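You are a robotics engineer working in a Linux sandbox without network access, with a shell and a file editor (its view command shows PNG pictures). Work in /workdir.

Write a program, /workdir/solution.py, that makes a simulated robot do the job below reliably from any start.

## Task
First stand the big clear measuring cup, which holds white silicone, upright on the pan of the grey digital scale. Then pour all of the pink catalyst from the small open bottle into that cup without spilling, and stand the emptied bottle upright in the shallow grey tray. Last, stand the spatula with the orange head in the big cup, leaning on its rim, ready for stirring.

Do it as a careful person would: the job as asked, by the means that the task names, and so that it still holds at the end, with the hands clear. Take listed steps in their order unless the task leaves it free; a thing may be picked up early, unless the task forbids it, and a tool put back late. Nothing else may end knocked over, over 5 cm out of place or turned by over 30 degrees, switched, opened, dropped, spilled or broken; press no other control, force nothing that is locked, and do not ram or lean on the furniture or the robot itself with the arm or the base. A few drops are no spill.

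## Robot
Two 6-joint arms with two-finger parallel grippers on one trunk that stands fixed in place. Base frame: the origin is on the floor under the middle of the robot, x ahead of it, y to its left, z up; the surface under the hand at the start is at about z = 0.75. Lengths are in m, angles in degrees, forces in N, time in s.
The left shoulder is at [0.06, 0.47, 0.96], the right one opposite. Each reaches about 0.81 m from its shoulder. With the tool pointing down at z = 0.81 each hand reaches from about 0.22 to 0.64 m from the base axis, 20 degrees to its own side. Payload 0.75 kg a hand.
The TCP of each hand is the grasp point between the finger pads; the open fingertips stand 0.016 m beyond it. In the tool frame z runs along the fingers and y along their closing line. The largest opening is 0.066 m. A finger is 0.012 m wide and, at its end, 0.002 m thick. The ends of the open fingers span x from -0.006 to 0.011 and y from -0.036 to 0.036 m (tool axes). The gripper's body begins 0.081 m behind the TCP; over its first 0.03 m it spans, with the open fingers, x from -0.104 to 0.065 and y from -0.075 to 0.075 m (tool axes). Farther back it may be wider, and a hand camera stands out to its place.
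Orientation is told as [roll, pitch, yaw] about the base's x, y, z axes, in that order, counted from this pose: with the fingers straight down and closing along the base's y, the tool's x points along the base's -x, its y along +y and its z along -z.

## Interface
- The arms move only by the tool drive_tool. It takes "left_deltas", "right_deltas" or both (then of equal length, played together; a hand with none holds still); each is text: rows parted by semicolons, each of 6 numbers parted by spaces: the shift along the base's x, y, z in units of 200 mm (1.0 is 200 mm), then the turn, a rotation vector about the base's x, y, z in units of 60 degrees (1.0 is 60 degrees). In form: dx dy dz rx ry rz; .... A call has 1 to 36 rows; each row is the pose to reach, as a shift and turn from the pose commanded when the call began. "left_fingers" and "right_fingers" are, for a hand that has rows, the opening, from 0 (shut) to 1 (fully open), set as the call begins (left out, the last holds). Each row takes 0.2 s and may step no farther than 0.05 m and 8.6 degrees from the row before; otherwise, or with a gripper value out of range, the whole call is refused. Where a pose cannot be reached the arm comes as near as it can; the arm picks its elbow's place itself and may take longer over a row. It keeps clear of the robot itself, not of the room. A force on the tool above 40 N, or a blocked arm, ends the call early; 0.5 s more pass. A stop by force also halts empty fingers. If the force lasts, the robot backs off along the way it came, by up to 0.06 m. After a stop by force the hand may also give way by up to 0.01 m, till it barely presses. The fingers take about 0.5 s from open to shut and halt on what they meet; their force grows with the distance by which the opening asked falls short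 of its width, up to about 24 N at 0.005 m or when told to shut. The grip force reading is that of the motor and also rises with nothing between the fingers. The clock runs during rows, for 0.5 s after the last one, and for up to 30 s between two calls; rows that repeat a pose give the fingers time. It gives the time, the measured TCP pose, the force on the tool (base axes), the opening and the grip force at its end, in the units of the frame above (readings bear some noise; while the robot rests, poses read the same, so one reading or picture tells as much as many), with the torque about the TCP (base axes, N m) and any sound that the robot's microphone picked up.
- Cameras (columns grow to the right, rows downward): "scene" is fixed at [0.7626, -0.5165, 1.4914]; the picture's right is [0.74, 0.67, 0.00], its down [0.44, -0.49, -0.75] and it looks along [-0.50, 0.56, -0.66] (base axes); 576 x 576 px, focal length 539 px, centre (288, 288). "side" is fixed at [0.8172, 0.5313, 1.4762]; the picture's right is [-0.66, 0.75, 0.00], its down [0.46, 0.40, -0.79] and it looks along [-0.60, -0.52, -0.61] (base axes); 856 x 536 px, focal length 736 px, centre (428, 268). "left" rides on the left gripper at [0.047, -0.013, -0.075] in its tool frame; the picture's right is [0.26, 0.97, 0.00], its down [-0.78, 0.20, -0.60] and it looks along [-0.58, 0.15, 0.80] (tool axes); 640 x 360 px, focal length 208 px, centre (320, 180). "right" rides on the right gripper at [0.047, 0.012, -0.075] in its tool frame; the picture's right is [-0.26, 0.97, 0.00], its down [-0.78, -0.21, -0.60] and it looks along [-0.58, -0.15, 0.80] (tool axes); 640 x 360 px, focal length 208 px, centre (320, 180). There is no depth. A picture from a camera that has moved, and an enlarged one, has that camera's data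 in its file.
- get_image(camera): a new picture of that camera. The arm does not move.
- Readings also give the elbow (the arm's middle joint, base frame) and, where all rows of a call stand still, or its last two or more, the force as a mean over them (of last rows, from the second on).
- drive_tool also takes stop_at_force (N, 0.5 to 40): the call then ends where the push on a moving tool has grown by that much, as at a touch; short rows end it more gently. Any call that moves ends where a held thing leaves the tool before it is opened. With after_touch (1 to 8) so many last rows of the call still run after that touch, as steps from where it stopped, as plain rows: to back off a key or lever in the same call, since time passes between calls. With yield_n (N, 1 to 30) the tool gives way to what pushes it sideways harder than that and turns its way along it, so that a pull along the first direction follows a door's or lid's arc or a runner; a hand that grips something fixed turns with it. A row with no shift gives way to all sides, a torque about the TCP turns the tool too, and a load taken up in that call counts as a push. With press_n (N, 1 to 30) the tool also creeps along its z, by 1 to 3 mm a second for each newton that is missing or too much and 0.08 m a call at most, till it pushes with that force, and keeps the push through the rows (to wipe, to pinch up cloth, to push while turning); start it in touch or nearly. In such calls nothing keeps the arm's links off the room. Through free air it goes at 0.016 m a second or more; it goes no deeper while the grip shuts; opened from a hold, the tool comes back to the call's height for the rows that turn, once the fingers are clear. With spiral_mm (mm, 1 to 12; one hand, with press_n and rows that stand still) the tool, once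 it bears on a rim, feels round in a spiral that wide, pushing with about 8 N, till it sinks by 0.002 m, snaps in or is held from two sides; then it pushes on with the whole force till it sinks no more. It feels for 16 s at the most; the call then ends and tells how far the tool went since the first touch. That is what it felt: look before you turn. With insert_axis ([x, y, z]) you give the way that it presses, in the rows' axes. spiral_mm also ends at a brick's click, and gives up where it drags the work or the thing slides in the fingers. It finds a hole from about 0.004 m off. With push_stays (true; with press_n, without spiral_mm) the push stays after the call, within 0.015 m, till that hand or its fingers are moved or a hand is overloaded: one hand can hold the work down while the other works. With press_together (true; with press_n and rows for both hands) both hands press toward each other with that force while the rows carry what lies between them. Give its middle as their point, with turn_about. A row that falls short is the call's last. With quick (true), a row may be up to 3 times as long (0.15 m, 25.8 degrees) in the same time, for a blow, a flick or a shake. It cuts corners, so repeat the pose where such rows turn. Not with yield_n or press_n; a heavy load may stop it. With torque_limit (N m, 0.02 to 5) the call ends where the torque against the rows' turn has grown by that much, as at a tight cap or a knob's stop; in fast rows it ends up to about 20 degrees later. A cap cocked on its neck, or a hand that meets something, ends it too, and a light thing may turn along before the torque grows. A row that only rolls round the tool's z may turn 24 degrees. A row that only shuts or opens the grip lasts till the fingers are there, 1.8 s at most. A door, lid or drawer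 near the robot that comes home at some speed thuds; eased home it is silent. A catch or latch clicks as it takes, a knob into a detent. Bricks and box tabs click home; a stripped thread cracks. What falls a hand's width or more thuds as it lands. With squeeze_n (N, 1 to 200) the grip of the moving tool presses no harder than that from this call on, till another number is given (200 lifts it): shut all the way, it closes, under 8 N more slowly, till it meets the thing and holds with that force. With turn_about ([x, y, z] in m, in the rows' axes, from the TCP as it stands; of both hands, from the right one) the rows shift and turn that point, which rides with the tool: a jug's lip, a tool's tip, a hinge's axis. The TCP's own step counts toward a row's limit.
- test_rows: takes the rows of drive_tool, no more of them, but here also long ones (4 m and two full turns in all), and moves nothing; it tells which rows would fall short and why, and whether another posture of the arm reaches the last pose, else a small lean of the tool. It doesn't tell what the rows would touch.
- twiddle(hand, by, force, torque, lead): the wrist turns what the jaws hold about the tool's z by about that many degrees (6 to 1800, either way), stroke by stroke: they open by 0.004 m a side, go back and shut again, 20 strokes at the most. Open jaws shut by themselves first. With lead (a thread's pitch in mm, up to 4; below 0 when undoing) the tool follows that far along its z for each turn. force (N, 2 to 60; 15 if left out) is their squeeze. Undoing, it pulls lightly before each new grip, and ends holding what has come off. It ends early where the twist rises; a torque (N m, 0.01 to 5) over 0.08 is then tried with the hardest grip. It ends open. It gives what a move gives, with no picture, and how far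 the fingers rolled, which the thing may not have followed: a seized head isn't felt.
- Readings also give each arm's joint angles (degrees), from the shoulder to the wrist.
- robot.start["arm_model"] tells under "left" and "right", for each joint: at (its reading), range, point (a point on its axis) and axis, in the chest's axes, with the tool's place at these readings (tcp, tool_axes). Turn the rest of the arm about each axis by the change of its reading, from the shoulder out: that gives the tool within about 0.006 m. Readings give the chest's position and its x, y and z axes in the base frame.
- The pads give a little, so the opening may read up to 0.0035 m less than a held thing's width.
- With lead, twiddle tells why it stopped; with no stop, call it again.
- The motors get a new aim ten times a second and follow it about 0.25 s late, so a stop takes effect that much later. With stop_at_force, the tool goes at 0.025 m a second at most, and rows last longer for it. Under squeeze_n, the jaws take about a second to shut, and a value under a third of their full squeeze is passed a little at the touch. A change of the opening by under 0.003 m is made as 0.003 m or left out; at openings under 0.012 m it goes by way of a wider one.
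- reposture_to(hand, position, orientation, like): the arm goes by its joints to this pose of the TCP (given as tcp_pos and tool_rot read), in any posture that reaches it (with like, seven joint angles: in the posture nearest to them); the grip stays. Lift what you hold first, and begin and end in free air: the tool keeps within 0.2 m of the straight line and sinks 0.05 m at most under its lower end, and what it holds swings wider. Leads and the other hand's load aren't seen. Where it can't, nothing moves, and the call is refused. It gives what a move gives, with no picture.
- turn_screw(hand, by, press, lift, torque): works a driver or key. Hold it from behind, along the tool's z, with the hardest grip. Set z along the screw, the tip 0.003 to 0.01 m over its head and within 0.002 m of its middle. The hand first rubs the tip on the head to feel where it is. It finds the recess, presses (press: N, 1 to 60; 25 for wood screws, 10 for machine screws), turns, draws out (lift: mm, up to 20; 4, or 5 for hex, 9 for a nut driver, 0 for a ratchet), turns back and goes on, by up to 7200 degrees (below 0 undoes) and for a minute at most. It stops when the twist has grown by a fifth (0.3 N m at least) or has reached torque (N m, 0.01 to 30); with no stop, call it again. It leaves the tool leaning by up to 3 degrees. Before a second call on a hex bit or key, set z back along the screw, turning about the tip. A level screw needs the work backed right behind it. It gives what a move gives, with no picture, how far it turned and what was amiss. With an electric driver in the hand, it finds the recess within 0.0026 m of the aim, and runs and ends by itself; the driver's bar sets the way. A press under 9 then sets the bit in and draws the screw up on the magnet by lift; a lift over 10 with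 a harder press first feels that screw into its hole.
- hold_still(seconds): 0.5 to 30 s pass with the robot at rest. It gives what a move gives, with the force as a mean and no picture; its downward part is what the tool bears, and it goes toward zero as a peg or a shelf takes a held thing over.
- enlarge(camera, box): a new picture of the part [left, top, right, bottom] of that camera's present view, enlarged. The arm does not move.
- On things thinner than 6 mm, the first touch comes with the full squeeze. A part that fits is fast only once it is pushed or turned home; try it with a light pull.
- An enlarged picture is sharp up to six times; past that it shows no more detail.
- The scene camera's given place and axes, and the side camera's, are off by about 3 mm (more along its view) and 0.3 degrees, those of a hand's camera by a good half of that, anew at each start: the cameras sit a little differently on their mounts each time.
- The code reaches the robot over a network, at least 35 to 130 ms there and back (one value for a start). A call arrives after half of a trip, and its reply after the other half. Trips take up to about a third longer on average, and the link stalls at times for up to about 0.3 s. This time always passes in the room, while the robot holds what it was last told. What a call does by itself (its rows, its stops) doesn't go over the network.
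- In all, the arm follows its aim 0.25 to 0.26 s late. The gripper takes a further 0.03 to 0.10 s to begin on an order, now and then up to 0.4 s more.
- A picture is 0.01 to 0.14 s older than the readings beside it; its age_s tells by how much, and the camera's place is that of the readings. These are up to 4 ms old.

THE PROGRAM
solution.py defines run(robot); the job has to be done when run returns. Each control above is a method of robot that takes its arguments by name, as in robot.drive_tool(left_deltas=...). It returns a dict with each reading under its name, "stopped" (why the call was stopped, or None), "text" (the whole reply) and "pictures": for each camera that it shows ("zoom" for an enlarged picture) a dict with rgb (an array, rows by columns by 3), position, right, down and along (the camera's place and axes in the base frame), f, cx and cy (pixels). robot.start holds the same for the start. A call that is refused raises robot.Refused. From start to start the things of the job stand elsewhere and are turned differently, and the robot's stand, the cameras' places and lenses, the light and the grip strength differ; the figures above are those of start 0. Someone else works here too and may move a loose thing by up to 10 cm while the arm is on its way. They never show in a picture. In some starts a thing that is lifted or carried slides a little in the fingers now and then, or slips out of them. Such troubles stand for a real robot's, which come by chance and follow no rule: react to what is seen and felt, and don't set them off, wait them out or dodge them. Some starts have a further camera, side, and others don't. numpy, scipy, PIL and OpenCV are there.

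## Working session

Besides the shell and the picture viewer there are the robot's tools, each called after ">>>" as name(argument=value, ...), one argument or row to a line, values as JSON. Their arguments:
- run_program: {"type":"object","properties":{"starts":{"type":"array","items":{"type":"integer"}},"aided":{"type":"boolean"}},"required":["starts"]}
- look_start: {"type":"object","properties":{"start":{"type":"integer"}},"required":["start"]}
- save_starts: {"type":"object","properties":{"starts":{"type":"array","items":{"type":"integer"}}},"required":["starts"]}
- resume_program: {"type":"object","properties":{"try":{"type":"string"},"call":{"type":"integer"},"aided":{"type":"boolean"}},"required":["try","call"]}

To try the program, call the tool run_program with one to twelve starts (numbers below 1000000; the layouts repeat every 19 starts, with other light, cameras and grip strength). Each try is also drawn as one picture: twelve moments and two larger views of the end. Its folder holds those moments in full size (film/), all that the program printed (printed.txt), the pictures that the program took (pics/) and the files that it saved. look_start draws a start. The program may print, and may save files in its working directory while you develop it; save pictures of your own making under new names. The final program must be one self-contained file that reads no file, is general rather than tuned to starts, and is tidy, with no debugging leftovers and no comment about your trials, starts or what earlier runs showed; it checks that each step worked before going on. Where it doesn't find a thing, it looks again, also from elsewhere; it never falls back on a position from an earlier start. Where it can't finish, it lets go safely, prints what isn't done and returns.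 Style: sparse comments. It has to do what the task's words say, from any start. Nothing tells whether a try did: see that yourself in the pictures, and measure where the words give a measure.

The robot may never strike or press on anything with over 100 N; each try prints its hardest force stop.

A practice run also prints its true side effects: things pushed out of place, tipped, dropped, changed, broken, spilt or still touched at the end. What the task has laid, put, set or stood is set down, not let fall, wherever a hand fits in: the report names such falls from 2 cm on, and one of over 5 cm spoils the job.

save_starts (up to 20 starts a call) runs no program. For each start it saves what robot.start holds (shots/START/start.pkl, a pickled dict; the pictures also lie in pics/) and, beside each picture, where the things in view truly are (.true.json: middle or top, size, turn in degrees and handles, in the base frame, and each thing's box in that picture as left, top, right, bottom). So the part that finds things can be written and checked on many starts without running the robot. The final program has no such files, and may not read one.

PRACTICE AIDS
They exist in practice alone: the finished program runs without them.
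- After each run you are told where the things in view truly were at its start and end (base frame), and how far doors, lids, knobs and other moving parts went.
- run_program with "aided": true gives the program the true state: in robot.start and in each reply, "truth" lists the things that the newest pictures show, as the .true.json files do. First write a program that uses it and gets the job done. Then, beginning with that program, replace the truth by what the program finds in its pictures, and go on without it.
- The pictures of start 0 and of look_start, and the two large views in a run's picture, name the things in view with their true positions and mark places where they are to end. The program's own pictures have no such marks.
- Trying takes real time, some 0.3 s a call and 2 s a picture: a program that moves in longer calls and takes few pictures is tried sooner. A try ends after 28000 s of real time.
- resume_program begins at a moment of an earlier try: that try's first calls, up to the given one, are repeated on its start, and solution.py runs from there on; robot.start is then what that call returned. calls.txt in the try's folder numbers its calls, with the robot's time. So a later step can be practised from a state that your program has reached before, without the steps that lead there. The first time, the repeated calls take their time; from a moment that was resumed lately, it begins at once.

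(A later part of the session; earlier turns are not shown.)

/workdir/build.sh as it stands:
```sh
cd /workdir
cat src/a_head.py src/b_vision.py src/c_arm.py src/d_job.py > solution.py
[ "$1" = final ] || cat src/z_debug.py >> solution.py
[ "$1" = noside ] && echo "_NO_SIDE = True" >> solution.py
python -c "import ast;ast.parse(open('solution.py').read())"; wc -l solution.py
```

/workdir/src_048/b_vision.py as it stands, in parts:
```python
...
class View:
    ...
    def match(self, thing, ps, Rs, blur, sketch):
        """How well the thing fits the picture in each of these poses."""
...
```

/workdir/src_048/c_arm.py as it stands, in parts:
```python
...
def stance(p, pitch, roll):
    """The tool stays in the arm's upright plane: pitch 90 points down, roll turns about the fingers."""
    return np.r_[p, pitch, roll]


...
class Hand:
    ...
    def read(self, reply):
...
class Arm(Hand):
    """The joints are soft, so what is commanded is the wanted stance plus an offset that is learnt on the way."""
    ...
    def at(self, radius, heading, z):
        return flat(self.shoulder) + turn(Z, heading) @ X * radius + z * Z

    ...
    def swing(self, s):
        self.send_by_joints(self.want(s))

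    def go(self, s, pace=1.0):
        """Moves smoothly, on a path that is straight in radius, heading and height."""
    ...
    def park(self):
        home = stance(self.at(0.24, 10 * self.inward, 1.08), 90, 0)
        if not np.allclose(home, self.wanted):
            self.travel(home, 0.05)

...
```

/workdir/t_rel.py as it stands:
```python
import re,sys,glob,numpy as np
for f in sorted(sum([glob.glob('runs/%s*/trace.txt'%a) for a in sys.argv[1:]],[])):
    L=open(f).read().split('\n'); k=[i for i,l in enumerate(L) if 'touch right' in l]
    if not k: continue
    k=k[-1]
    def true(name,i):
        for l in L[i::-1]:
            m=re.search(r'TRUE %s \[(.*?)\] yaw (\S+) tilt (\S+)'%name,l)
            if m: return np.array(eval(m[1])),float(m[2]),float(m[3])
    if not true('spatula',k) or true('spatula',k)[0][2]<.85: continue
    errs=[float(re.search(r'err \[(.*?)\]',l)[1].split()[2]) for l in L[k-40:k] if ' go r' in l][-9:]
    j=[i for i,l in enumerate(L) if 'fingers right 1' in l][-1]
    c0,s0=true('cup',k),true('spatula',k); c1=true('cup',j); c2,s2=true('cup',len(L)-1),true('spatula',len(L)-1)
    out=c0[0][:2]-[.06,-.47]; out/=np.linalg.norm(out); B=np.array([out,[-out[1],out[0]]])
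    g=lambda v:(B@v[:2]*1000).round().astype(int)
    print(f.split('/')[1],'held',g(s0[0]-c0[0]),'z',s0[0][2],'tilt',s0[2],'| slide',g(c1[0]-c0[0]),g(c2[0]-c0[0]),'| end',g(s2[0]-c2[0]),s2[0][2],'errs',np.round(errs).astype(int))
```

```bash
cd /workdir; sh build.sh final; md5sum solution.py; python t_rel.py 055; for f in runs/055_*/trace.txt; do echo $f; grep -E "MISHAP|!!" $f | cut -c1-150; grep -A400 "DONE stand_bottle" $f | grep -E " go r| held |fingers|cross" | sed 's/  */ /g; s/ F \[[^]]*\]//' | awk '/fingers right 0 /{a=1} a' | (head -12; echo ...; tail -7) | cut -c1-150; done
```

```text
1112 solution.py
b6aaa753af156b845c708b2944b10834  solution.py
055_start132 held [18 13] z 0.883 tilt 70.0 | slide [0 0] [0 0] | end [22 14] 0.874 errs [2 1 3 3 3 5 7 9 3]
055_start136 held [22 11] z 0.884 tilt 70.0 | slide [0 0] [0 0] | end [22 14] 0.874 errs [ 7  7  8  9  6  9 11 12  6]
055_start137 held [17 17] z 0.885 tilt 71.0 | slide [0 0] [0 0] | end [21 14] 0.874 errs [5 5 5 4 4 5 7 9 4]
runs/055_start132/trace.txt
 262.0 fingers right 0 0.0135
 263.9 go r [ 0.412 -0.292 0.794 90. -152.088] err [ -8.4 -4. -16.7] off [ 4. 2. 1. -1. 1.] w 0.0135 q [ 27 28 0 110 0 44 -151] #198
 265.3 go r [ 0.412 -0.292 0.794 90. -152.088] err [-1.7 -0.8 -1.3] off [12. 6. 18. -3. 1.] w 0.0135 q [ 27 26 0 109 0 45 -151] #199
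 267.5 go r [ 0.412 -0.292 0.91 90. -152.088] err [ 4.8 0.1 -3. ] off [12. 6. 18. -3. 1.] w 0.0135 q [ 27 14 0 101 0 64 -151] #201
 269.5 go r [ 0.412 -0.292 1.06 90. -152.088] err [12.3 2.3 -3.3] off [12. 6. 18. -3. 1.] w 0.0135 q [ 27 10 0 78 0 92 -151] #202
 287.6 go r [ 0.437 -0.284 1.06 90. 168. ] err [ 8.9 2.2 10.8] off [12. 6. 18. -3. 1.] w 0.0135 q [ 26 13 0 70 0 94 169] #205
 296.5 cross r dt 0.9 dc [-3. 2. 1. -4. 0.] dp [-4. 4. 2.] w 0.0135 q [ 54 -14 0 121 -2 -3 171]
 297.9 go r [ 0.312 -0.097 1.13 15. 168. ] err [ 7.3 12.1 -1.9] off [12. 6. 18. -3. 1.] w 0.0135 q [ 55 -14 0 121 0 -3 169] #209
 302.9 go r [ 0.409 0.107 1.095 5.65 168. ] err [ 1.5 10.4 0.2] off [12. 6. 18. -3. 1.] w 0.0135 q [ 58 29 0 77 1 -12 169] #211
 303.9 go r [ 0.409 0.107 1.095 5.65 168. ] err [ 0.8 7.4 -14.6] off [11. -4. 18. -2. 1.] w 0.0135 q [ 58 29 0 78 0 -12 169] #212
 305.1 go r [ 0.409 0.107 1.095 5.65 168. ] err [ 0.8 1.3 -6.1] off [ 10. -12. 32. -3. 1.] w 0.0135 q [ 58 28 0 79 1 -11 168] #213
 306.1 go r [ 0.409 0.107 1.095 5.65 168. ] err [ 0.7 -0.3 -1.5] off [ 9. -13. 38. -4. 1.] w 0.0135 q [ 58 27 0 80 -1 -12 170] #214
...
runs/055_start133/trace.txt
 121.0   !! drive_tool stopped in row 6 (right hand): the held thing left the tool; the commanded pose is now the measured one {}
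 121.0 MISHAP stopped in row 6 (right hand): the held thing left the tool; the commanded pose is now the measured one
 164.5 MISHAP the bottle is not where it was
 208.0 MISHAP the bottle is not where it was
 252.9 MISHAP the bottle is not where it was
 299.6 MISHAP the bottle is not where it was
...
runs/055_start136/trace.txt
  44.3   !! drive_tool stopped in row 26 (left hand): the held thing left the tool; the commanded pose is now the measured one {}
  44.3 MISHAP stopped in row 26 (left hand): the held thing left the tool; the commanded pose is now the measured one
 313.4   !! drive_tool stopped in row 3 (right hand): the arm was blocked; the commanded pose is now the measured one {}
 313.4 MISHAP stopped in row 3 (right hand): the arm was blocked; the commanded pose is now the measured one
 419.2   !! drive_tool stopped in row 3 (right hand): the arm was blocked; the commanded pose is now the measured one {}
 419.2 MISHAP stopped in row 3 (right hand): the arm was blocked; the commanded pose is now the measured one
 524.8   !! drive_tool stopped in row 3 (right hand): the arm was blocked; the commanded pose is now the measured one {}
 524.8 MISHAP stopped in row 3 (right hand): the arm was blocked; the commanded pose is now the measured one
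 629.5   !! drive_tool stopped in row 10 (right hand): the arm was blocked; the commanded pose is now the measured one {}
 629.5 MISHAP stopped in row 10 (right hand): the arm was blocked; the commanded pose is now the measured one
 734.8   !! drive_tool stopped in row 4 (right hand): the arm was blocked; the commanded pose is now the measured one {}
 734.8 MISHAP stopped in row 4 (right hand): the arm was blocked; the commanded pose is now the measured one
 282.5 fingers right 0 0.0133
 282.5 held spatula [-8.8 -2.3 1.8] turn [-0.3 1.9 0.7]
 284.3 go r [ 0.342 -0.398 0.796 90. -51.412] err [ -8.1 -1.1 -12.9] off [-4. 0. -4. 2. 1.] w 0.0133 q [ 15 15 0 133 0 36 -50] #219
 286.5 go r [ 0.342 -0.398 0.91 90. -51.412] err [ -6.9 0.1 -14.1] off [-4. 0. -4. 2. 1.] w 0.0133 q [ 15 -2 0 127 0 60 -50] #221
 288.7 go r [ 0.342 -0.398 1.06 90. -51.412] err [ -0. 2.4 -15.5] off [-4. 0. -4. 2. 1.] w 0.0133 q [ 15 -11 0 105 0 90 -50] #222
 301.1 go r [ 0.466 -0.363 1.06 90. 168. ] err [-0.8 0.8 -8.1] off [-4. 0. -4. 2. 1.] w 0.0133 q [ 15 13 0 75 0 95 169] #224
 311.6 go r [ 0.278 -0.076 1.13 15. 168. ] err [ 1.6 1.8 -10.4] off [-4. 0. -4. 2. 1.] w 0.0133 q [ 61 -16 0 122 2 4 162] #227
 314.4 go r [ 0.283 -0.067 1.12 20.327 158.636] err [-0.3 -1.1 -4.3] off [-3. 1. -7. 0. 0.] w 0.0133 q [ 62 -14 0 121 1 4 160] #230
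 339.5 go r [ 0.333 -0.406 1.06 89.95 -51.412] err [-2.3 -0.5 6.3] off [-3. 1. -7. 0. 0.] w 0.0133 q [ 14 -15 0 105 -1 92 -49] #234
 343.3 go r [ 0.333 -0.406 0.84 89.95 -51.412] err [-1.7 -2.3 8.6] off [-3. 1. -7. 0. 0.] w 0.0133 q [ 14 2 0 134 -1 47 -49] #235
 344.3 go r [ 0.333 -0.406 0.84 89.95 -51.412] err [-0.1 -1.3 -0.3] off [ -1. 4. -16. -0. -1.] w 0.0133 q [ 14 3 0 134 -1 45 -49] #236
 344.3 held spatula [8.4 1.3 8. ] turn [-1. 6.9 0.6]
...
 709.0 go r [ 0.323 -0.43 1.06 90. -53.959] err [ 1.2 -1.2 -10.7] off [-3. -2. -3. 1. 2.] w 0.0136 q [ 8 -16 0 110 0 90 -53] #455
 721.5 go r [ 0.475 -0.409 1.06 90. 168. ] err [ 0.9 -2. -7. ] off [-3. -2. -3. 1. 2.] w 0.0133 q [ 8 13 0 75 0 94 169] #457
 732.6 go r [ 0.278 -0.076 1.13 15. 168. ] err [ 3.5 -1.2 -8.7] off [-3. -2. -3. 1. 2.] w 0.0133 q [ 61 -16 0 122 3 4 162] #460
 760.5 go r [ 0.31 -0.437 1.06 85.994 -53.959] err [ 2.6 2.2 -0.4] off [-3. 1. -7. 0. 0.] w 0.0133 q [ 8 -22 0 113 -1 87 -50] #466
 764.3 go r [ 0.31 -0.437 0.845 85.994 -53.959] err [ 0.8 -0.4 5.6] off [-3. 1. -7. 0. 0.] w 0.0133 q [ 8 -6 0 142 -1 41 -50] #467
 765.3 go r [ 0.31 -0.437 0.845 85.994 -53.959] err [-0.3 -0.5 -0.1] off [ -4. 2. -13. 0. -2.] w 0.0133 q [ 8 -4 0 142 -2 40 -51] #468
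 767.5 go r [ 0.314 -0.437 0.795 87.999 -53.959] err [-0.9 0.8 -0.5] off [ -4. 2. -13. 0. -2.] w 0.0133 q [ 9 7 0 142 -2 30 -51] #470
runs/055_start137/trace.txt
 270.4 fingers right 0 0.0135
 272.2 go r [ 0.553 -0.242 0.797 90. -173.721] err [ -6.8 -2.5 -24.9] off [ 2. -6. 1. 1. -12.] w 0.0135 q [ 24 53 0 62 0 70 -174] #203
 273.6 go r [ 0.553 -0.242 0.797 90. -173.721] err [ 0. 0.6 -1. ] off [ 9. -4. 26. -1. -12.] w 0.0135 q [ 24 50 0 62 0 70 -174] #204
 275.8 go r [ 0.553 -0.242 0.91 90. -173.721] err [ 4.4 3.5 -2.7] off [ 9. -4. 26. -1. -12.] w 0.0135 q [ 24 45 0 50 0 87 -174] #206
 278.1 go r [ 0.477 -0.277 1.06 90. -173.721] err [12.6 8.7 4. ] off [ 9. -4. 26. -1. -12.] w 0.0135 q [ 24 26 0 54 0 102 -174] #207
 296.7 go r [ 0.44 -0.292 1.06 90. 168. ] err [12.1 7.3 12.8] off [ 9. -4. 26. -1. -12.] w 0.0135 q [ 24 15 0 68 0 98 156] #210
 306.5 go r [ 0.292 -0.084 1.13 15. 168. ] err [12.6 1.3 19.3] off [ 9. -4. 26. -1. -12.] w 0.0135 q [ 58 -16 0 119 0 4 156] #213
 309.5 cross r dt 0.9 dc [ 5. 11. -1. -4. 0.] dp [ 8. 11. 3.] w 0.0135 q [ 58 -10 0 115 -2 -3 158]
 313.5 cross r dt 1.0 dc [ 4. 11. -1. 3. 0.] dp [ 4. 12. 0.] w 0.0135 q [ 61 30 0 67 -1 3 157]
 315.2 go r [ 0.403 0.171 1.097 6.205 168. ] err [12.7 -4.3 24. ] off [ 9. -4. 26. -1. -12.] w 0.0135 q [ 61 38 0 56 1 4 155] #219
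 317.3 cross r dt 0.9 dc [-4. 1. -7. -4. 2.] dp [-3. 1. -8.] w 0.0135 q [ 62 38 0 60 2 -3 158]
 318.3 go r [ 0.403 0.171 1.097 6.205 168. ] err [1.5 0.2 6.5] off [-4. 1. 2. 0. -6.] w 0.0135 q [ 62 38 0 61 -3 -3 165] #222
...
```

```bash
cd /workdir; awk '$1>106 && $1<135' runs/055_start133/trace.txt | sed 's/  */ /g' | cut -c1-200 | grep -v "fit " | head -40; echo; awk '$1>300 && $1<316' runs/055_start136/trace.txt | sed 's/  */ /g' | cut -c1-200; awk '$1>600 && $1<631' runs/055_start136/trace.txt | sed 's/  */ /g' | cut -c1-200;  awk '$1>815 && $1<850' runs/055_start136/trace.txt | sed 's/  */ /g' | cut -c1-200
```

```text
 107.6 go r [ 0.377 -0.255 0.835 36. 0. ] err [-7.1 2. 6.9] off [-6. -4. 6. -1. 4.] F [2.7, 4.0, 7.5] w 0.0659 q [ 34 12 0 150 0 -36 3] #92
 107.6 learn right [ 0.3 0.4 0.1 -1.6 -1.2 -1.9] [-0.6 1.1 0.7 0.8 0.6 -0.2]
 107.6 sight bottle [ 0.465 -0.197 0.749]
 109.5 go r [ 0.422 -0.226 0.819 36. 0. ] err [-13.8 -1.2 3.7] off [-6. -4. 6. -1. 4.] F [-8.9, -3.1, 4.6] w 0.0659 q [ 34 20 0 140 0 -34 3] #94
 110.4 go r [ 0.422 -0.226 0.819 36. 0. ] err [ 0.2 0.9 -0.3] off [ 8. -2. 3. 0. 3.] F [-9.0, -5.0, 5.4] w 0.0659 q [ 33 22 0 137 0 -32 3] #95
 110.4 sight bottle [ 0.462 -0.198 0.75 ]
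 112.9 go r [ 0.469 -0.194 0.802 36. 0. ] err [ 2. 0.9 -2. ] off [ 8. -2. 3. 0. 3.] F [-9.7, -6.3, 4.7] w 0.0659 q [ 33 30 0 124 0 -27 3] #97
 112.9 sight empty bottle [ 0.461 -0.198 0.749]
 115.0 fingers right 0 0.0396
 115.0 held empty bottle [ 2.9 4.5 -3.3] turn [-0.8 0.8 1.8]
 116.9 TRUE bottle [0.458, -0.197, 0.815] yaw -125.0 tilt 1
 116.9 go r [ 0.469 -0.194 0.827 36. 0. ] err [ 1.6 1. -17.1] off [ 8. -2. 3. 0. 3.] F [9.0, 6.5, -13.2] w 0.0396 q [ 33 28 0 123 0 -23 3] #101
 118.3 TRUE bottle [0.458, -0.198, 0.832] yaw -126.0 tilt 0
 118.3 go r [ 0.469 -0.194 0.827 36. 0. ] err [ 1.2 -0.2 -0.2] off [ 6. -3. 20. -1. 3.] F [10.8, 7.0, -10.7] w 0.0396 q [ 33 25 0 124 1 -22 2] #102
 121.0 TRUE bottle [0.407, -0.216, 0.772] yaw -65.0 tilt 90
 121.0 !! drive_tool stopped in row 6 (right hand): the held thing left the tool; the commanded pose is now the measured one {}
 121.0 MISHAP stopped in row 6 (right hand): the held thing left the tool; the commanded pose is now the measured one
 122.8 fingers right 1 0.0659
 123.9 go r [ 0.469 -0.201 0.91 36.212 2.751] err [ -1.8 -1.7 -14.9] off [ 2. -5. 0. 0. 0.] F [0.0, -1.0, -10.1] w 0.0659 q [ 33 13 0 125 0 -10 2] #106
 126.1 cross r dt 0.9 dc [ 0. -0. 28. 2. 0.] dp [-1. -3. 19.] w 0.0659 q [ 33 4 0 120 2 5 0]
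 127.5 go r [ 0.469 -0.201 1.06 36.212 2.751] err [ 3.1 -1.1 -22.9] off [ 2. -5. 0. 0. 0.] F [0.4, -0.4, -9.6] w 0.0659 q [ 33 -2 0 111 -1 20 4] #109
 129.7 go r [ 0.296 -0.428 1.08 90. 0. ] err [ 6.1 -1.4 -8. ] off [0. 0. 3. 0. 0.] F [0.8, 0.5, -8.5] w 0.0659 q [ 10 -21 0 109 0 94 0] #110
 131.0 fingers right 1 0.0659
 132.3 fingers right 1 0.0659
 132.3 find bottle None
 132.3 find bottle None
 132.3 comb bottle None

 301.1 TRUE spatula [0.411, -0.385, 1.037] yaw -153.0 tilt 2
 301.1 go r [ 0.466 -0.363 1.06 90. 168. ] err [-0.8 0.8 -8.1] off [-4. 0. -4. 2. 1.] F [-17.6, -4.8, -9.6] w 0.0133 q [ 15 13 0 75 0 95 169] #224
 301.1 fit 80 scene+ cup with catalyst 0.63 seen 0.98 [0.349 0.041 0.779] up [0. 0.] yaw -0
 301.1 still cup with catalyst True
 309.4 TRUE spatula [0.302, -0.105, 1.058] yaw -96.0 tilt 66
 311.6 TRUE spatula [0.286, -0.084, 1.065] yaw -73.0 tilt 73
 311.6 go r [ 0.278 -0.076 1.13 15. 168. ] err [ 1.6 1.8 -10.4] off [-4. 0. -4. 2. 1.] F [10.9, 10.5, 3.5] w 0.0133 q [ 61 -16 0 122 2 4 162] #227
 311.6 fit 81 right spatula 1.93 seen 0.73 [-0.067 -0.004 0.021] up [-2. -0.9] yaw -180
 313.4 TRUE spatula [0.293, -0.078, 1.063] yaw -65.0 tilt 73
 313.4 !! drive_tool stopped in row 3 (right hand): the arm was blocked; the commanded pose is now the measured one {}
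 313.4 MISHAP stopped in row 3 (right hand): the arm was blocked; the commanded pose is now the measured one
 314.4 TRUE spatula [0.29, -0.078, 1.062] yaw -68.0 tilt 72
 314.4 go r [ 0.283 -0.067 1.12 20.327 158.636] err [-0.3 -1.1 -4.3] off [-3. 1. -7. 0. 0.] F [3.9, 7.1, -5.5] w 0.0133 q [ 62 -14 0 121 1 4 160] #230
 601.2 TRUE spatula [0.339, -0.373, 0.77] yaw 63.0 tilt 1
 601.2 go r [ 0.327 -0.423 0.796 90. -53.686] err [ -7.7 -1.5 -11.6] off [-6. -0. -4. 2. 0.] F [3.5, 2.1, -10.8] w 0.0133 q [ 10 12 0 138 0 34 -53] #396
 601.2 fit 115 right spatula 2.25 seen 0.67 [-0.057 -0.002 0.018] up [-0.5 -0. ] yaw -179
 603.4 TRUE spatula [0.339, -0.371, 0.883] yaw 63.0 tilt 2
 603.4 go r [ 0.327 -0.423 0.91 90. -53.686] err [ -8.1 -0.3 -12.8] off [-6. -0. -4. 2. 0.] F [-1.8, 1.5, -11.0] w 0.0133 q [ 10 -7 0 131 0 59 -53] #398
 605.5 TRUE spatula [0.344, -0.368, 1.031] yaw 64.0 tilt 2
 605.5 go r [ 0.327 -0.423 1.06 90. -53.686] err [ -2.2 2.1 -14. ] off [-6. -0. -4. 2. 0.] F [0.1, -0.4, -10.2] w 0.0133 q [ 10 -15 0 110 0 90 -53] #399
 613.4 TRUE spatula [0.421, -0.455, 1.033] yaw -88.0 tilt 5
 618.2 TRUE spatula [0.416, -0.414, 1.033] yaw -156.0 tilt 4
 618.2 go r [ 0.473 -0.393 1.06 90. 168. ] err [-2.7 -1. -8.5] off [-6. -0. -4. 2. 0.] F [-18.9, -4.9, -9.8] w 0.0133 q [ 10 12 0 76 0 94 168] #401
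 618.2 fit 116 scene+ cup with catalyst 0.64 seen 0.98 [0.349 0.041 0.779] up [0. 0.] yaw -0
 618.2 still cup with catalyst True
 626.5 TRUE spatula [0.313, -0.111, 1.057] yaw -93.0 tilt 69
 629.5 TRUE spatula [0.291, -0.081, 1.068] yaw -54.0 tilt 77
 629.5 !! drive_tool stopped in row 10 (right hand): the arm was blocked; the commanded pose is now the measured one {}
 629.5 MISHAP stopped in row 10 (right hand): the arm was blocked; the commanded pose is now the measured one
 630.5 go r [ 0.279 -0.077 1.12 20.286 157.477] err [ 0.1 -0.2 -1.1] off [-3. 1. -7. 0. 0.] F [-1.3, -4.5, -4.8] w 0.0133 q [ 61 -16 0 122 -5 4 163] #405
 822.5 TRUE spatula [0.417, -0.477, 1.038] yaw -91.0 tilt 2
 827.3 TRUE spatula [0.417, -0.434, 1.038] yaw -159.0 tilt 2
 827.3 go r [ 0.476 -0.416 1.06 90. 168. ] err [-2.1 0.2 -7.3] off [-5. 1. -4. 2. 0.] F [-15.1, -1.9, -7.2] w 0.0133 q [ 7 12 0 76 0 94 168] #516
 827.3 fit 139 scene+ cup with catalyst 0.62 seen 0.98 [0.349 0.041 0.779] up [0. 0.] yaw -0
 827.3 still cup with catalyst True
 835.5 TRUE spatula [0.322, -0.122, 1.055] yaw -99.0 tilt 65
 838.3 TRUE spatula [0.286, -0.082, 1.066] yaw -69.0 tilt 75
 838.3 go r [ 0.278 -0.076 1.13 15. 168. ] err [ 0.8 2.1 -10.4] off [-5. 1. -4. 2. 0.] F [9.9, 10.7, 3.5] w 0.0133 q [ 62 -16 0 122 2 4 162] #519
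 838.3 fit 140 right spatula 1.92 seen 0.70 [-0.061 -0.004 0.021] up [-3.3 -0.5] yaw -179
 838.3 held spatula [-5. -2.1 3.1] turn [-0.3 3.2 -0.1]
 839.9 TRUE spatula [0.29, -0.071, 1.066] yaw -70.0 tilt 75
 840.8 TRUE spatula [0.288, -0.05, 1.067] yaw -63.0 tilt 79
 840.8 cross r dt 0.9 dc [ 4. 12. -2. -4. 0.] dp [ 5. 13. 1.] w 0.0133 q [ 62 -11 0 120 0 -3 165]
 843.2 TRUE spatula [0.319, 0.056, 1.042] yaw -53.0 tilt 83
 843.2 go r [ 0.317 0.056 1.106 8.354 168. ] err [-0.3 -4.3 -8.9] off [-5. 1. -4. 2. 0.] F [-5.3, -14.7, -0.9] w 0.0133 q [ 64 10 0 103 -1 -11 169] #523
 844.3 TRUE spatula [0.325, 0.059, 1.052] yaw -50.0 tilt 85
 844.3 go r [ 0.317 0.056 1.106 8.354 168. ] err [0.6 0. 1.5] off [-5. 5. 5. -0. 1.] F [-5.9, -14.4, -1.5] w 0.0133 q [ 64 10 0 102 0 -12 169] #524
 844.3 fit 141 scene+ cup with catalyst 0.77 seen 0.98 [0.349 0.041 0.779] up [0. 0.] yaw -0
 844.3 still cup with catalyst True
 844.3 fit 142 right spatula 1.91 seen 0.73 [-0.065 -0.004 0.022] up [-4.1 -1.5] yaw -179
 844.3 held spatula [-4.2 0.3 0.9] turn [-1. 0.7 0.3]
 846.2 go r [ 0.317 0.057 1.1 9.083 168. ] err [0.4 0.7 5.9] off [-5. 5. 5. -0. 1.] F [-3.8, -7.1, 0.5] w 0.0133 q [ 64 10 0 102 -1 -12 170] #527
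 847.2 TRUE spatula [0.325, 0.06, 1.049] yaw -51.0 tilt 84
 847.2 go r [ 0.317 0.057 1.1 9.083 168. ] err [0.9 0.6 3.4] off [-6. 4. -1. 1. 1.] F [-1.8, -4.0, 0.8] w 0.0133 q [ 64 10 0 102 0 -12 169] #528
 848.2 TRUE spatula [0.325, 0.06, 1.046] yaw -52.0 tilt 84
 848.2 go r [ 0.317 0.057 1.1 9.083 168. ] err [0.4 0.4 1. ] off [-7. 4. -4. 1. 1.] F [1.8, 2.3, 7.6] w 0.0133 q [ 65 10 0 102 1 -12 168] #529
```

View /workdir/runs/055_start136/film.png

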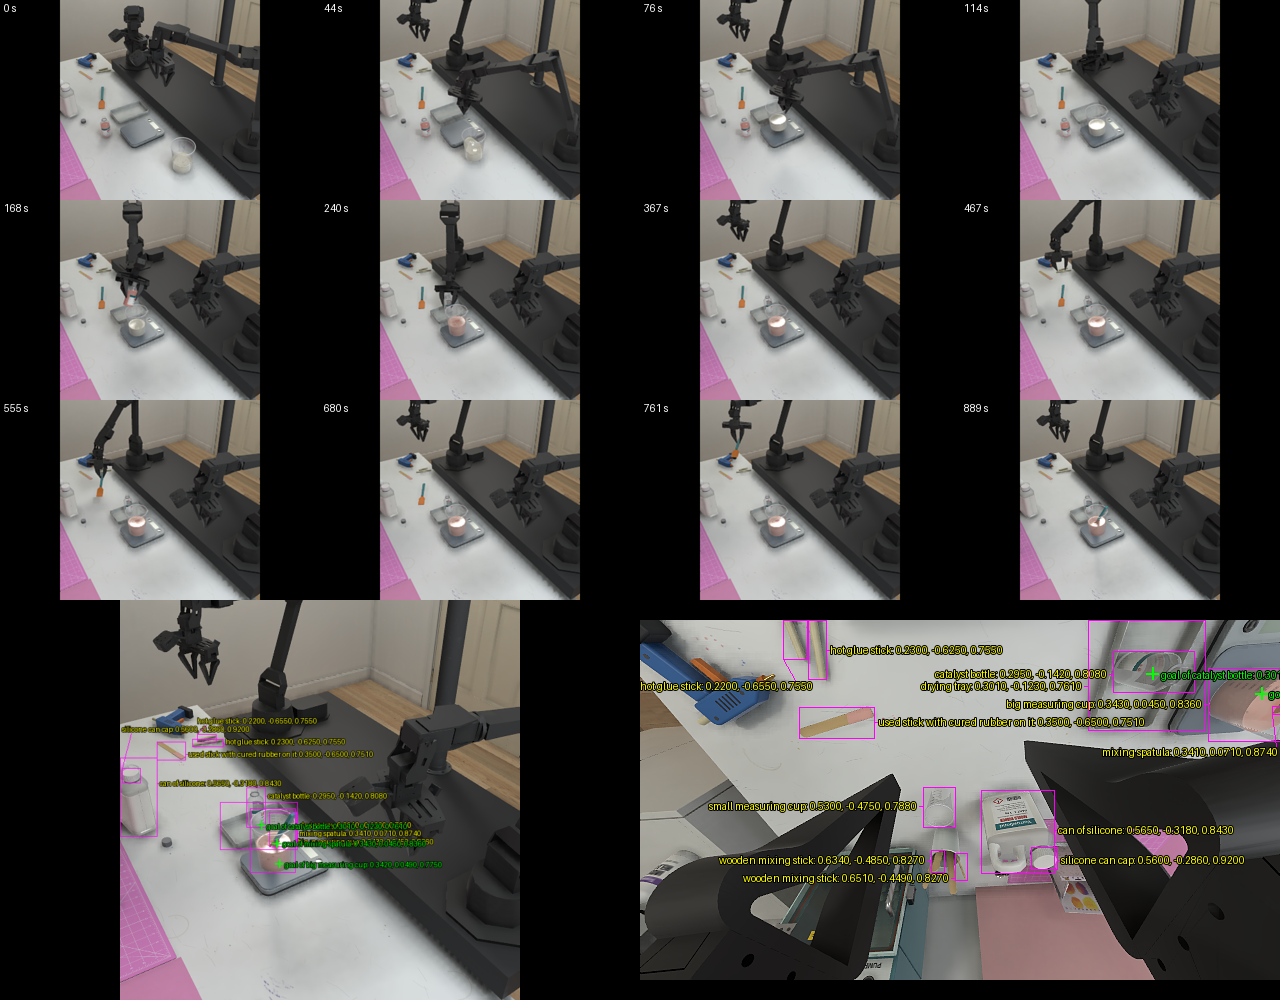

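```bash
cd /workdir; cat > t_zone.py <<'E'
import re,glob,numpy as np
rows=[]
for f in sorted(glob.glob('runs/03[6-9]*/trace.txt')+glob.glob('runs/0[45][0-9]*/trace.txt')):
    for l in open(f):
        m=re.match(r'\s*([\d.]+)\s+go (\w) \[(.*?)\].*off \[(.*?)\].* w ([\d.]+) q \[(.*?)\]',l)
        if not m or m[2]!='r': continue
        s=[float(x) for x in m[3].split()]; o=[float(x) for x in m[4].split()]; q=[int(x) for x in m[6].split()]
        c=np.clip(s[4]+o[4],-174,174)
        if abs(c)>150: rows.append((f[5:-10],float(m[1]),c,q[4]*np.cos(np.radians(q[5]))+q[6]-c,q,s))
for r in rows:
    if abs(r[3])>2.6: print(r[0],r[1],'cmd %.0f err %.1f'%(r[2],r[3]),r[4],np.round(r[5],2).tolist())
z=[r for r in rows if abs(r[4][5])<=6 and abs(r[2])>162]
print(len(rows),len(z),len({r[0] for r in z}))
E
python t_zone.py
```

```text
055_start136 311.6 cmd 169 err -5.0 [61, -16, 0, 122, 2, 4, 162] [0.28, -0.08, 1.13, 15.0, 168.0]
055_start136 417.6 cmd 169 err -7.0 [61, -16, 0, 122, 0, 4, 162] [0.28, -0.08, 1.13, 15.0, 168.0]
055_start136 523.1 cmd 169 err -7.0 [62, -16, 0, 122, 0, 4, 162] [0.28, -0.08, 1.13, 15.0, 168.0]
055_start136 732.6 cmd 170 err -5.0 [61, -16, 0, 122, 3, 4, 162] [0.28, -0.08, 1.13, 15.0, 168.0]
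055_start136 838.3 cmd 168 err -4.0 [62, -16, 0, 122, 2, 4, 162] [0.28, -0.08, 1.13, 15.0, 168.0]
2515 543 51
```

```bash
cd /workdir; cat > src/e9.py <<'E'


def run(robot):
    arm = Arm(robot, "right")
    print(robot.start["arm_model"]["right"]["point"][:2], robot.start["arm_model"]["right"]["range"], robot.start["chest position"], robot.start["chest axes"])
    Arm(robot, "left").park()
    arm.park()
    def show(tag, r=None):
        print("  ", tag, arm.joints, "" if r is None else (r["right_moment"], r["right_contact_force"], r["stopped"]))
    for roll, heading, pitch in ((169, 61.2, 17), (169, 40, 17), (169, 61.2, 24), (169, 61.2, 8)):
        print(roll, heading, pitch)
        try:
            arm.offset = np.zeros(5)
            arm.swing(stance([.338, -.398, 1.056], 92, -50.4)); show("swung")
            arm.go(stance([.462, -.363, 1.056], 92, roll)); show("rolled")
            arm.go(stance(arm.at(0.448, heading, 1.126), pitch, roll), 0.7); show("there")
            for _ in range(3):
                r = robot.hold_still(seconds=1); arm.read(r); show("hold", r)
            print("  ", robot.test_rows(right_deltas="0 0 0 0 0 0; 0 0 0.02 0 0 0")["text"][:200].replace("\n", " "))
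            robot.get_image(camera="scene")
            arm.go(stance(arm.at(0.58, heading + 3, 1.106), 9, roll), 0.5); show("over")
        except Mishap as m:
            show(str(m)[:60])
            r = robot.hold_still(seconds=1); arm.read(r); show("hold", r)
        arm.offset = np.zeros(5)
        arm.swing(stance([.338, -.398, 1.08], 90, 90))
E
cat src/a_head.py src/b_vision.py src/c_arm.py src/d_job.py src/e9.py > solution.py
```

```text
(no output)
```

>>> run_program(
  starts=[136,134],
  aided=true,
)

```text
start 136: the program ran to its end; ended at 142 s after 52 calls; force stops 0; side effects: none; picture: runs/056_start136/film.png
truly, at the start (base frame, m): big measuring cup middle [0.283, 0.321, 0.811], turned -17.0 degrees; scale pan top [0.342, 0.05, 0.775], turned -88.0 degrees; catalyst bottle middle [0.47, -0.04, 0.804], turned -135.0 degrees; drying tray middle [0.298, -0.126, 0.761], turned -1.0 degrees; mixing spatula middle [0.361, -0.346, 0.754], turned 65.0 degrees; scale tare key middle [0.251, 0.003, 0.772], slid to -0.0 (shut 0.0, open 0.002); scale power key middle [0.251, 0.097, 0.772], slid to -0.0 (shut 0.0, open 0.002); digital scale middle [0.32, 0.05, 0.762], turned -90.0 degrees; silicone can cap middle [0.56, -0.286, 0.92], turned -82.0 degrees
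truly, at the end (base frame, m): big measuring cup middle [0.283, 0.321, 0.811], turned -17.0 degrees; scale pan top [0.342, 0.05, 0.775], turned -88.0 degrees; catalyst bottle middle [0.47, -0.04, 0.804], turned -135.0 degrees; drying tray middle [0.298, -0.126, 0.761], turned -1.0 degrees; mixing spatula middle [0.361, -0.346, 0.754], turned 65.0 degrees; silicone can cap middle [0.56, -0.286, 0.92], turned -82.0 degrees; can of silicone middle [0.565, -0.318, 0.843], turned -82.0 degrees; small measuring cup middle [0.53, -0.475, 0.788], turned -70.0 degrees; wooden mixing stick middle [0.634, -0.485, 0.827], turned -164.0 degrees; used stick with cured rubber on it middle [0.35, -0.65, 0.751], turned -78.0 degrees; wooden mixing stick middle [0.651, -0.449, 0.827], turned 102.0 degrees; hot glue stick middle [0.23, -0.625, 0.755], turned -15.0 degrees; microfibre cloth middle [0.515, 0.568, 0.761], its own corners [[0.439, 0.651, 0.753], [0.436, 0.641, 0.759], [0.423, 0.636, 0.762], [0.445, 0.652, 0.77]], 27% lying open; catalyst bottle cap middle [0.53, -0.19, 0.757], turned -90.0 degrees; wooden mixing stick middle [0.668, -0.502, 0.827], turned -79.0 degrees; hot glue stick middle [0.22, -0.655, 0.755], turned -2.0 degrees
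truly, parts that move: scale tare key slides from 0 (shut) to 2 (open) mm: -0 at the start, -0 to -0 on the way, -0 at the end; scale power key slides from 0 (shut) to 2 (open) mm: -0 at the start, -0 to -0 on the way, -0 at the end
[[0.06, -0.47, -0.0481], [0.06, -0.47, 0.0]] [[-175.0, 175.0], [-104.0, 70.0], [0.0, 0.0], [2.0, 178.0], [-175.0, 175.0], [-105.0, 126.0], [-175.0, 175.0]] [-0.0001, 0.0, 0.96] [[1.0, -0.0002, 0.0], [0.0002, 1.0, 0.0], [0.0, 0.0, 1.0]]
169 61.2 17
   swung [14.4, -12.3, 0.0, 105.0, -0.1, 90.4, -50.2] 
   rolled [14.8, 12.8, 0.0, 75.0, 0.1, 94.9, 168.6] 
   stopped in row 8 (right hand): the arm was blocked; the comm [61.1, -15.7, 0.0, 121.7, -7.3, 3.9, 162.9] 
   hold [61.1, -15.7, 0.0, 121.7, -7.3, 3.9, 162.9] ([-0.1, -0.83, 0.29], [3.2, -3.5, -1.8], None)
169 40 17
   swung [14.5, -12.3, 0.0, 104.2, -0.1, 90.3, -49.9] 
   rolled [14.9, 12.8, 0.0, 75.2, 0.1, 94.8, 168.7] 
   there [39.8, -15.7, 0.0, 121.8, 1.6, 4.1, 167.1] 
   hold [40.0, -15.7, 0.0, 122.2, 1.6, 3.2, 167.3] ([-0.34, 0.31, 0.05], [9.8, 8.6, 3.1], None)
   hold [40.0, -15.7, 0.0, 122.2, 1.6, 3.2, 167.3] ([-0.33, 0.25, 0.0], [9.6, 8.2, 2.6], None)
   hold [40.0, -15.8, 0.0, 122.3, 1.6, 3.1, 167.3] ([-0.35, 0.25, 0.06], [8.9, 7.0, 2.8], None)
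   every row is in reach
   over [42.8, 8.7, 0.0, 104.0, -2.2, -12.2, 171.2] 
169 61.2 24
   swung [14.6, -12.3, 0.0, 104.3, 0.0, 90.0, -50.1] 
   rolled [14.8, 12.7, 0.0, 75.3, 0.0, 94.8, 168.6] 
   there [61.2, -15.0, 0.0, 117.5, -0.4, 13.7, 169.6] 
   hold [61.2, -15.0, 0.0, 117.6, -0.4, 13.6, 169.6] ([-0.38, 0.27, -0.03], [7.4, 11.2, 3.4], None)
   hold [61.2, -15.0, 0.0, 117.7, -0.4, 13.6, 169.6] ([-0.34, 0.24, -0.06], [7.7, 9.7, 4.1], None)
   hold [61.2, -15.1, 0.0, 117.7, -0.4, 13.6, 169.6] ([-0.29, 0.21, -0.03], [6.5, 9.3, 2.6], None)
   every row is in reach
   over [64.1, 8.7, 0.0, 104.1, -0.3, -12.3, 169.2] 
169 61.2 8
   swung [14.5, -12.1, 0.0, 104.2, -0.1, 90.2, -50.1] 
   rolled [14.9, 12.9, 0.0, 75.1, 0.0, 94.9, 168.7] 
   there [61.1, -16.1, 0.0, 128.2, -0.5, -13.3, 169.5] 
   hold [61.1, -16.1, 0.0, 128.3, -0.1, -13.3, 169.2] ([-0.42, 0.17, -0.01], [3.1, 2.5, 6.1], None)
   hold [61.1, -16.1, 0.0, 128.3, 0.0, -13.3, 169.2] ([-0.38, 0.17, 0.0], [2.4, 1.7, 5.6], None)
   hold [61.1, -16.1, 0.0, 128.4, 0.0, -13.4, 169.2] ([-0.35, 0.14, 0.09], [1.1, 1.2, 4.2], None)
   every row is in reach
   over [64.0, 8.8, 0.0, 104.0, -0.1, -12.6, 169.2]

start 134: the program ran to its end; ended at 149 s after 58 calls; force stops 0; side effects: none; picture: runs/056_start134/film.png
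truly, at the start (base frame, m): big measuring cup middle [0.449, 0.359, 0.811], turned 70.0 degrees; scale pan top [0.392, 0.1, 0.775], turned -88.0 degrees; catalyst bottle middle [0.414, -0.042, 0.804], turned 171.0 degrees; drying tray middle [0.29, -0.08, 0.761], turned -90.0 degrees; mixing spatula middle [0.314, -0.274, 0.754], turned -136.0 degrees; scale power key middle [0.301, 0.147, 0.772], slid to -0.0 (shut 0.0, open 0.002); digital scale middle [0.37, 0.1, 0.762], turned -90.0 degrees; scale tare key middle [0.301, 0.053, 0.772], slid to -0.0 (shut 0.0, open 0.002); hot glue stick middle [0.28, -0.575, 0.755], turned -15.0 degrees; hot glue stick middle [0.27, -0.605, 0.755], turned -2.0 degrees; used stick with cured rubber on it middle [0.4, -0.6, 0.751], turned -78.0 degrees
truly, at the end (base frame, m): big measuring cup middle [0.449, 0.359, 0.811], turned 70.0 degrees; scale pan top [0.392, 0.1, 0.775], turned -88.0 degrees; catalyst bottle middle [0.414, -0.042, 0.804], turned 171.0 degrees; drying tray middle [0.29, -0.08, 0.761], turned -90.0 degrees; mixing spatula middle [0.314, -0.274, 0.754], turned -136.0 degrees; silicone can cap middle [0.61, -0.236, 0.92], turned -82.0 degrees; hot glue stick middle [0.28, -0.575, 0.755], turned -15.0 degrees; used stick with cured rubber on it middle [0.4, -0.6, 0.751], turned -78.0 degrees; small measuring cup middle [0.58, -0.425, 0.788], turned -70.0 degrees; can of silicone middle [0.615, -0.268, 0.843], turned -82.0 degrees; hot glue stick middle [0.27, -0.605, 0.755], turned -2.0 degrees; scale power key middle [0.301, 0.147, 0.772], slid to -0.0 (shut 0.0, open 0.002); wooden mixing stick middle [0.684, -0.435, 0.827], turned -164.0 degrees; wooden mixing stick middle [0.701, -0.398, 0.827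], turned 102.0 degrees
truly, parts that move: scale power key slides from 0 (shut) to 2 (open) mm: -0 at the start, -0 to -0 on the way, -0 at the end; scale tare key slides from 0 (shut) to 2 (open) mm: -0 at the start, -0 to -0 on the way, -0 at the end; glue gun trigger turns from 0 (shut) to 20 (open) degrees: -0 at the start, -0 to -0 on the way, -0 at the end; degasser pump key slides from 0 (shut) to 2 (open) mm: -0 at the start, -0 to -0 on the way, -0 at the end
[[0.06, -0.47, -0.0481], [0.06, -0.47, 0.0]] [[-175.0, 175.0], [-104.0, 70.0], [0.0, 0.0], [2.0, 178.0], [-175.0, 175.0], [-105.0, 126.0], [-175.0, 175.0]] [-0.0, 0.0, 0.96] [[1.0, 0.0, 0.0], [0.0, 1.0, 0.0], [0.0, 0.0, 1.0]]
169 61.2 17
   swung [14.4, -12.3, 0.0, 105.0, -0.1, 90.2, -49.9] 
   rolled [14.8, 12.9, 0.0, 74.9, 0.1, 95.1, 168.8] 
   there [60.9, -15.7, 0.0, 122.0, 3.3, 3.6, 165.7] 
   hold [61.0, -15.7, 0.0, 122.1, 3.3, 3.6, 165.7] ([-0.25, 0.18, -0.01], [5.3, 9.8, 1.8], None)
   hold [61.0, -15.8, 0.0, 122.1, 3.3, 3.6, 165.7] ([-0.24, 0.19, -0.01], [6.2, 8.3, 1.0], None)
   hold [61.0, -15.8, 0.0, 122.2, 3.3, 3.6, 165.7] ([-0.21, 0.15, 0.04], [5.7, 8.3, 1.2], None)
   every row is in reach
   over [64.1, 8.8, 0.0, 103.9, 0.8, -12.1, 168.0] 
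169 40 17
   swung [14.4, -12.2, 0.0, 104.2, 0.1, 90.2, -50.4] 
   rolled [14.7, 12.8, 0.0, 75.2, 0.1, 94.7, 168.8] 
   there [39.7, -15.8, 0.0, 121.9, 3.3, 4.0, 165.5] 
   hold [39.8, -15.8, 0.0, 121.9, 3.3, 4.0, 165.5] ([-0.03, 0.1, -0.02], [7.6, 5.7, 0.6], None)
   hold [39.8, -15.8, 0.0, 122.0, 3.3, 4.0, 165.5] ([0.0, 0.09, 0.02], [6.7, 5.7, -0.8], None)
   hold [39.8, -15.9, 0.0, 122.0, 3.3, 4.0, 165.5] ([-0.02, 0.05, -0.03], [7.1, 5.3, -0.4], None)
   every row is in reach
   over [42.9, 8.8, 0.0, 103.8, 0.8, -12.1, 168.3] 
169 61.2 24
   swung [14.5, -12.2, 0.0, 104.2, -0.1, 90.3, -50.1] 
   rolled [14.7, 12.8, 0.0, 75.1, 0.2, 94.9, 168.8] 
   there [61.1, -15.1, 0.0, 117.7, -0.9, 13.4, 169.8] 
   hold [61.1, -15.1, 0.0, 117.8, -0.9, 13.3, 169.9] ([-0.26, 0.24, 0.02], [7.8, 9.5, 2.6], None)
   hold [61.1, -15.2, 0.0, 117.9, -0.9, 13.3, 169.9] ([-0.23, 0.19, -0.02], [6.0, 7.9, 2.3], None)
   hold [61.1, -15.2, 0.0, 117.9, -0.9, 13.3, 169.9] ([-0.21, 0.18, 0.02], [5.1, 8.1, 2.4], None)
   every row is in reach
   over [64.1, 8.9, 0.0, 103.8, 0.7, -12.3, 168.2] 
169 61.2 8
   swung [14.6, -12.3, 0.0, 104.5, 0.0, 90.0, -50.1] 
   rolled [14.8, 12.8, 0.0, 75.2, 0.1, 94.9, 168.6] 
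   there [61.1, -16.3, 0.0, 128.2, 1.1, -12.9, 168.0] 
   hold [61.2, -16.3, 0.0, 128.2, 1.2, -12.9, 168.0] ([-0.25, 0.08, 0.05], [2.0, 0.5, 3.1], None)
   hold [61.2, -16.3, 0.0, 128.3, 1.2, -12.9, 168.0] ([-0.2, 0.06, 0.01], [1.2, 0.3, 3.8], None)
   hold [61.2, -16.3, 0.0, 128.3, 1.2, -12.9, 168.0] ([-0.19, 0.02, 0.01], [1.4, -0.2, 3.3], None)
   every row is in reach
   over [64.0, 8.8, 0.0, 103.8, -0.4, -12.6, 169.3]
```

```bash
cd /workdir; cp src_048/solution_final.py solution.py; md5sum solution.py
```

```text
718ff27d6c766de5bc79761fc1f5b002  solution.py
```

```bash
cd /workdir && md5sum solution.py src_048/solution_final.py && diff src_048/d_job.py src/d_job.py; wc -l solution.py src/*; ls runs | tail -5
```

```text
718ff27d6c766de5bc79761fc1f5b002  solution.py
718ff27d6c766de5bc79761fc1f5b002  src_048/solution_final.py
5c5
< SPATULA_GRIP = 0.165
---
> SPATULA_GRIP, SPATULA_ROLL = 0.165, 168
336,337c336,337
<             """The head hangs down; the handle leans away from the hand and toward one finger."""
<             lean = unit(1.8 * arm.outward(self.cup.p) + side * arm.leftward(self.cup.p))
---
>             """The head hangs down; the handle leans away from the hand and to its left."""
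>             lean = unit(1.8 * arm.outward(self.cup.p) + arm.leftward(self.cup.p))
340c340
<             return arm.bringing(tip, self.cup.p + height * Z - across * lean, pitch + pivoted, side * 168)
---
>             return arm.bringing(tip, self.cup.p + height * Z - across * lean, pitch + pivoted, SPATULA_ROLL)
344d343
<         side = 1 if arm.wanted[4] > 0 else -1
346c345
<         arm.go(stance(arm.at(0.42, arm.heading(arm.p), 1.06), 90, side * 168))
---
>         arm.go(stance(arm.at(0.42, arm.heading(arm.p), 1.06), 90, SPATULA_ROLL))
348c347
<         arm.go(stance(arm.at(0.45, arm.heading(self.cup.p), 1.13), 15, side * 168), 0.7)
---
>         arm.go(stance(arm.at(0.45, arm.heading(self.cup.p), 1.13), 15, SPATULA_ROLL), 0.7)
364c363
<         arm.settle(stance(self.cup.p - 0.13 * arm.outward(self.cup.p) + 0.3 * Z, *arm.wanted[3:]), 0.6, 0.02)
---
>         arm.settle(stance(self.cup.p - 0.13 * arm.outward(self.cup.p) + 0.3 * Z, 35, SPATULA_ROLL), 0.6, 0.02)
  1113 solution.py
    53 src/a_head.py
   370 src/b_vision.py
   284 src/c_arm.py
   405 src/d_job.py
    27 src/e1.py
    27 src/e2.py
    27 src/e3.py
    29 src/e4.py
    16 src/e5.py
    21 src/e6.py
    14 src/e7.py
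    20 src/e8.py
    26 src/e9.py
    85 src/m0.py
    79 src/z_debug.py
  2596 total
055_start133
055_start136
055_start137
056_start134
056_start136
```

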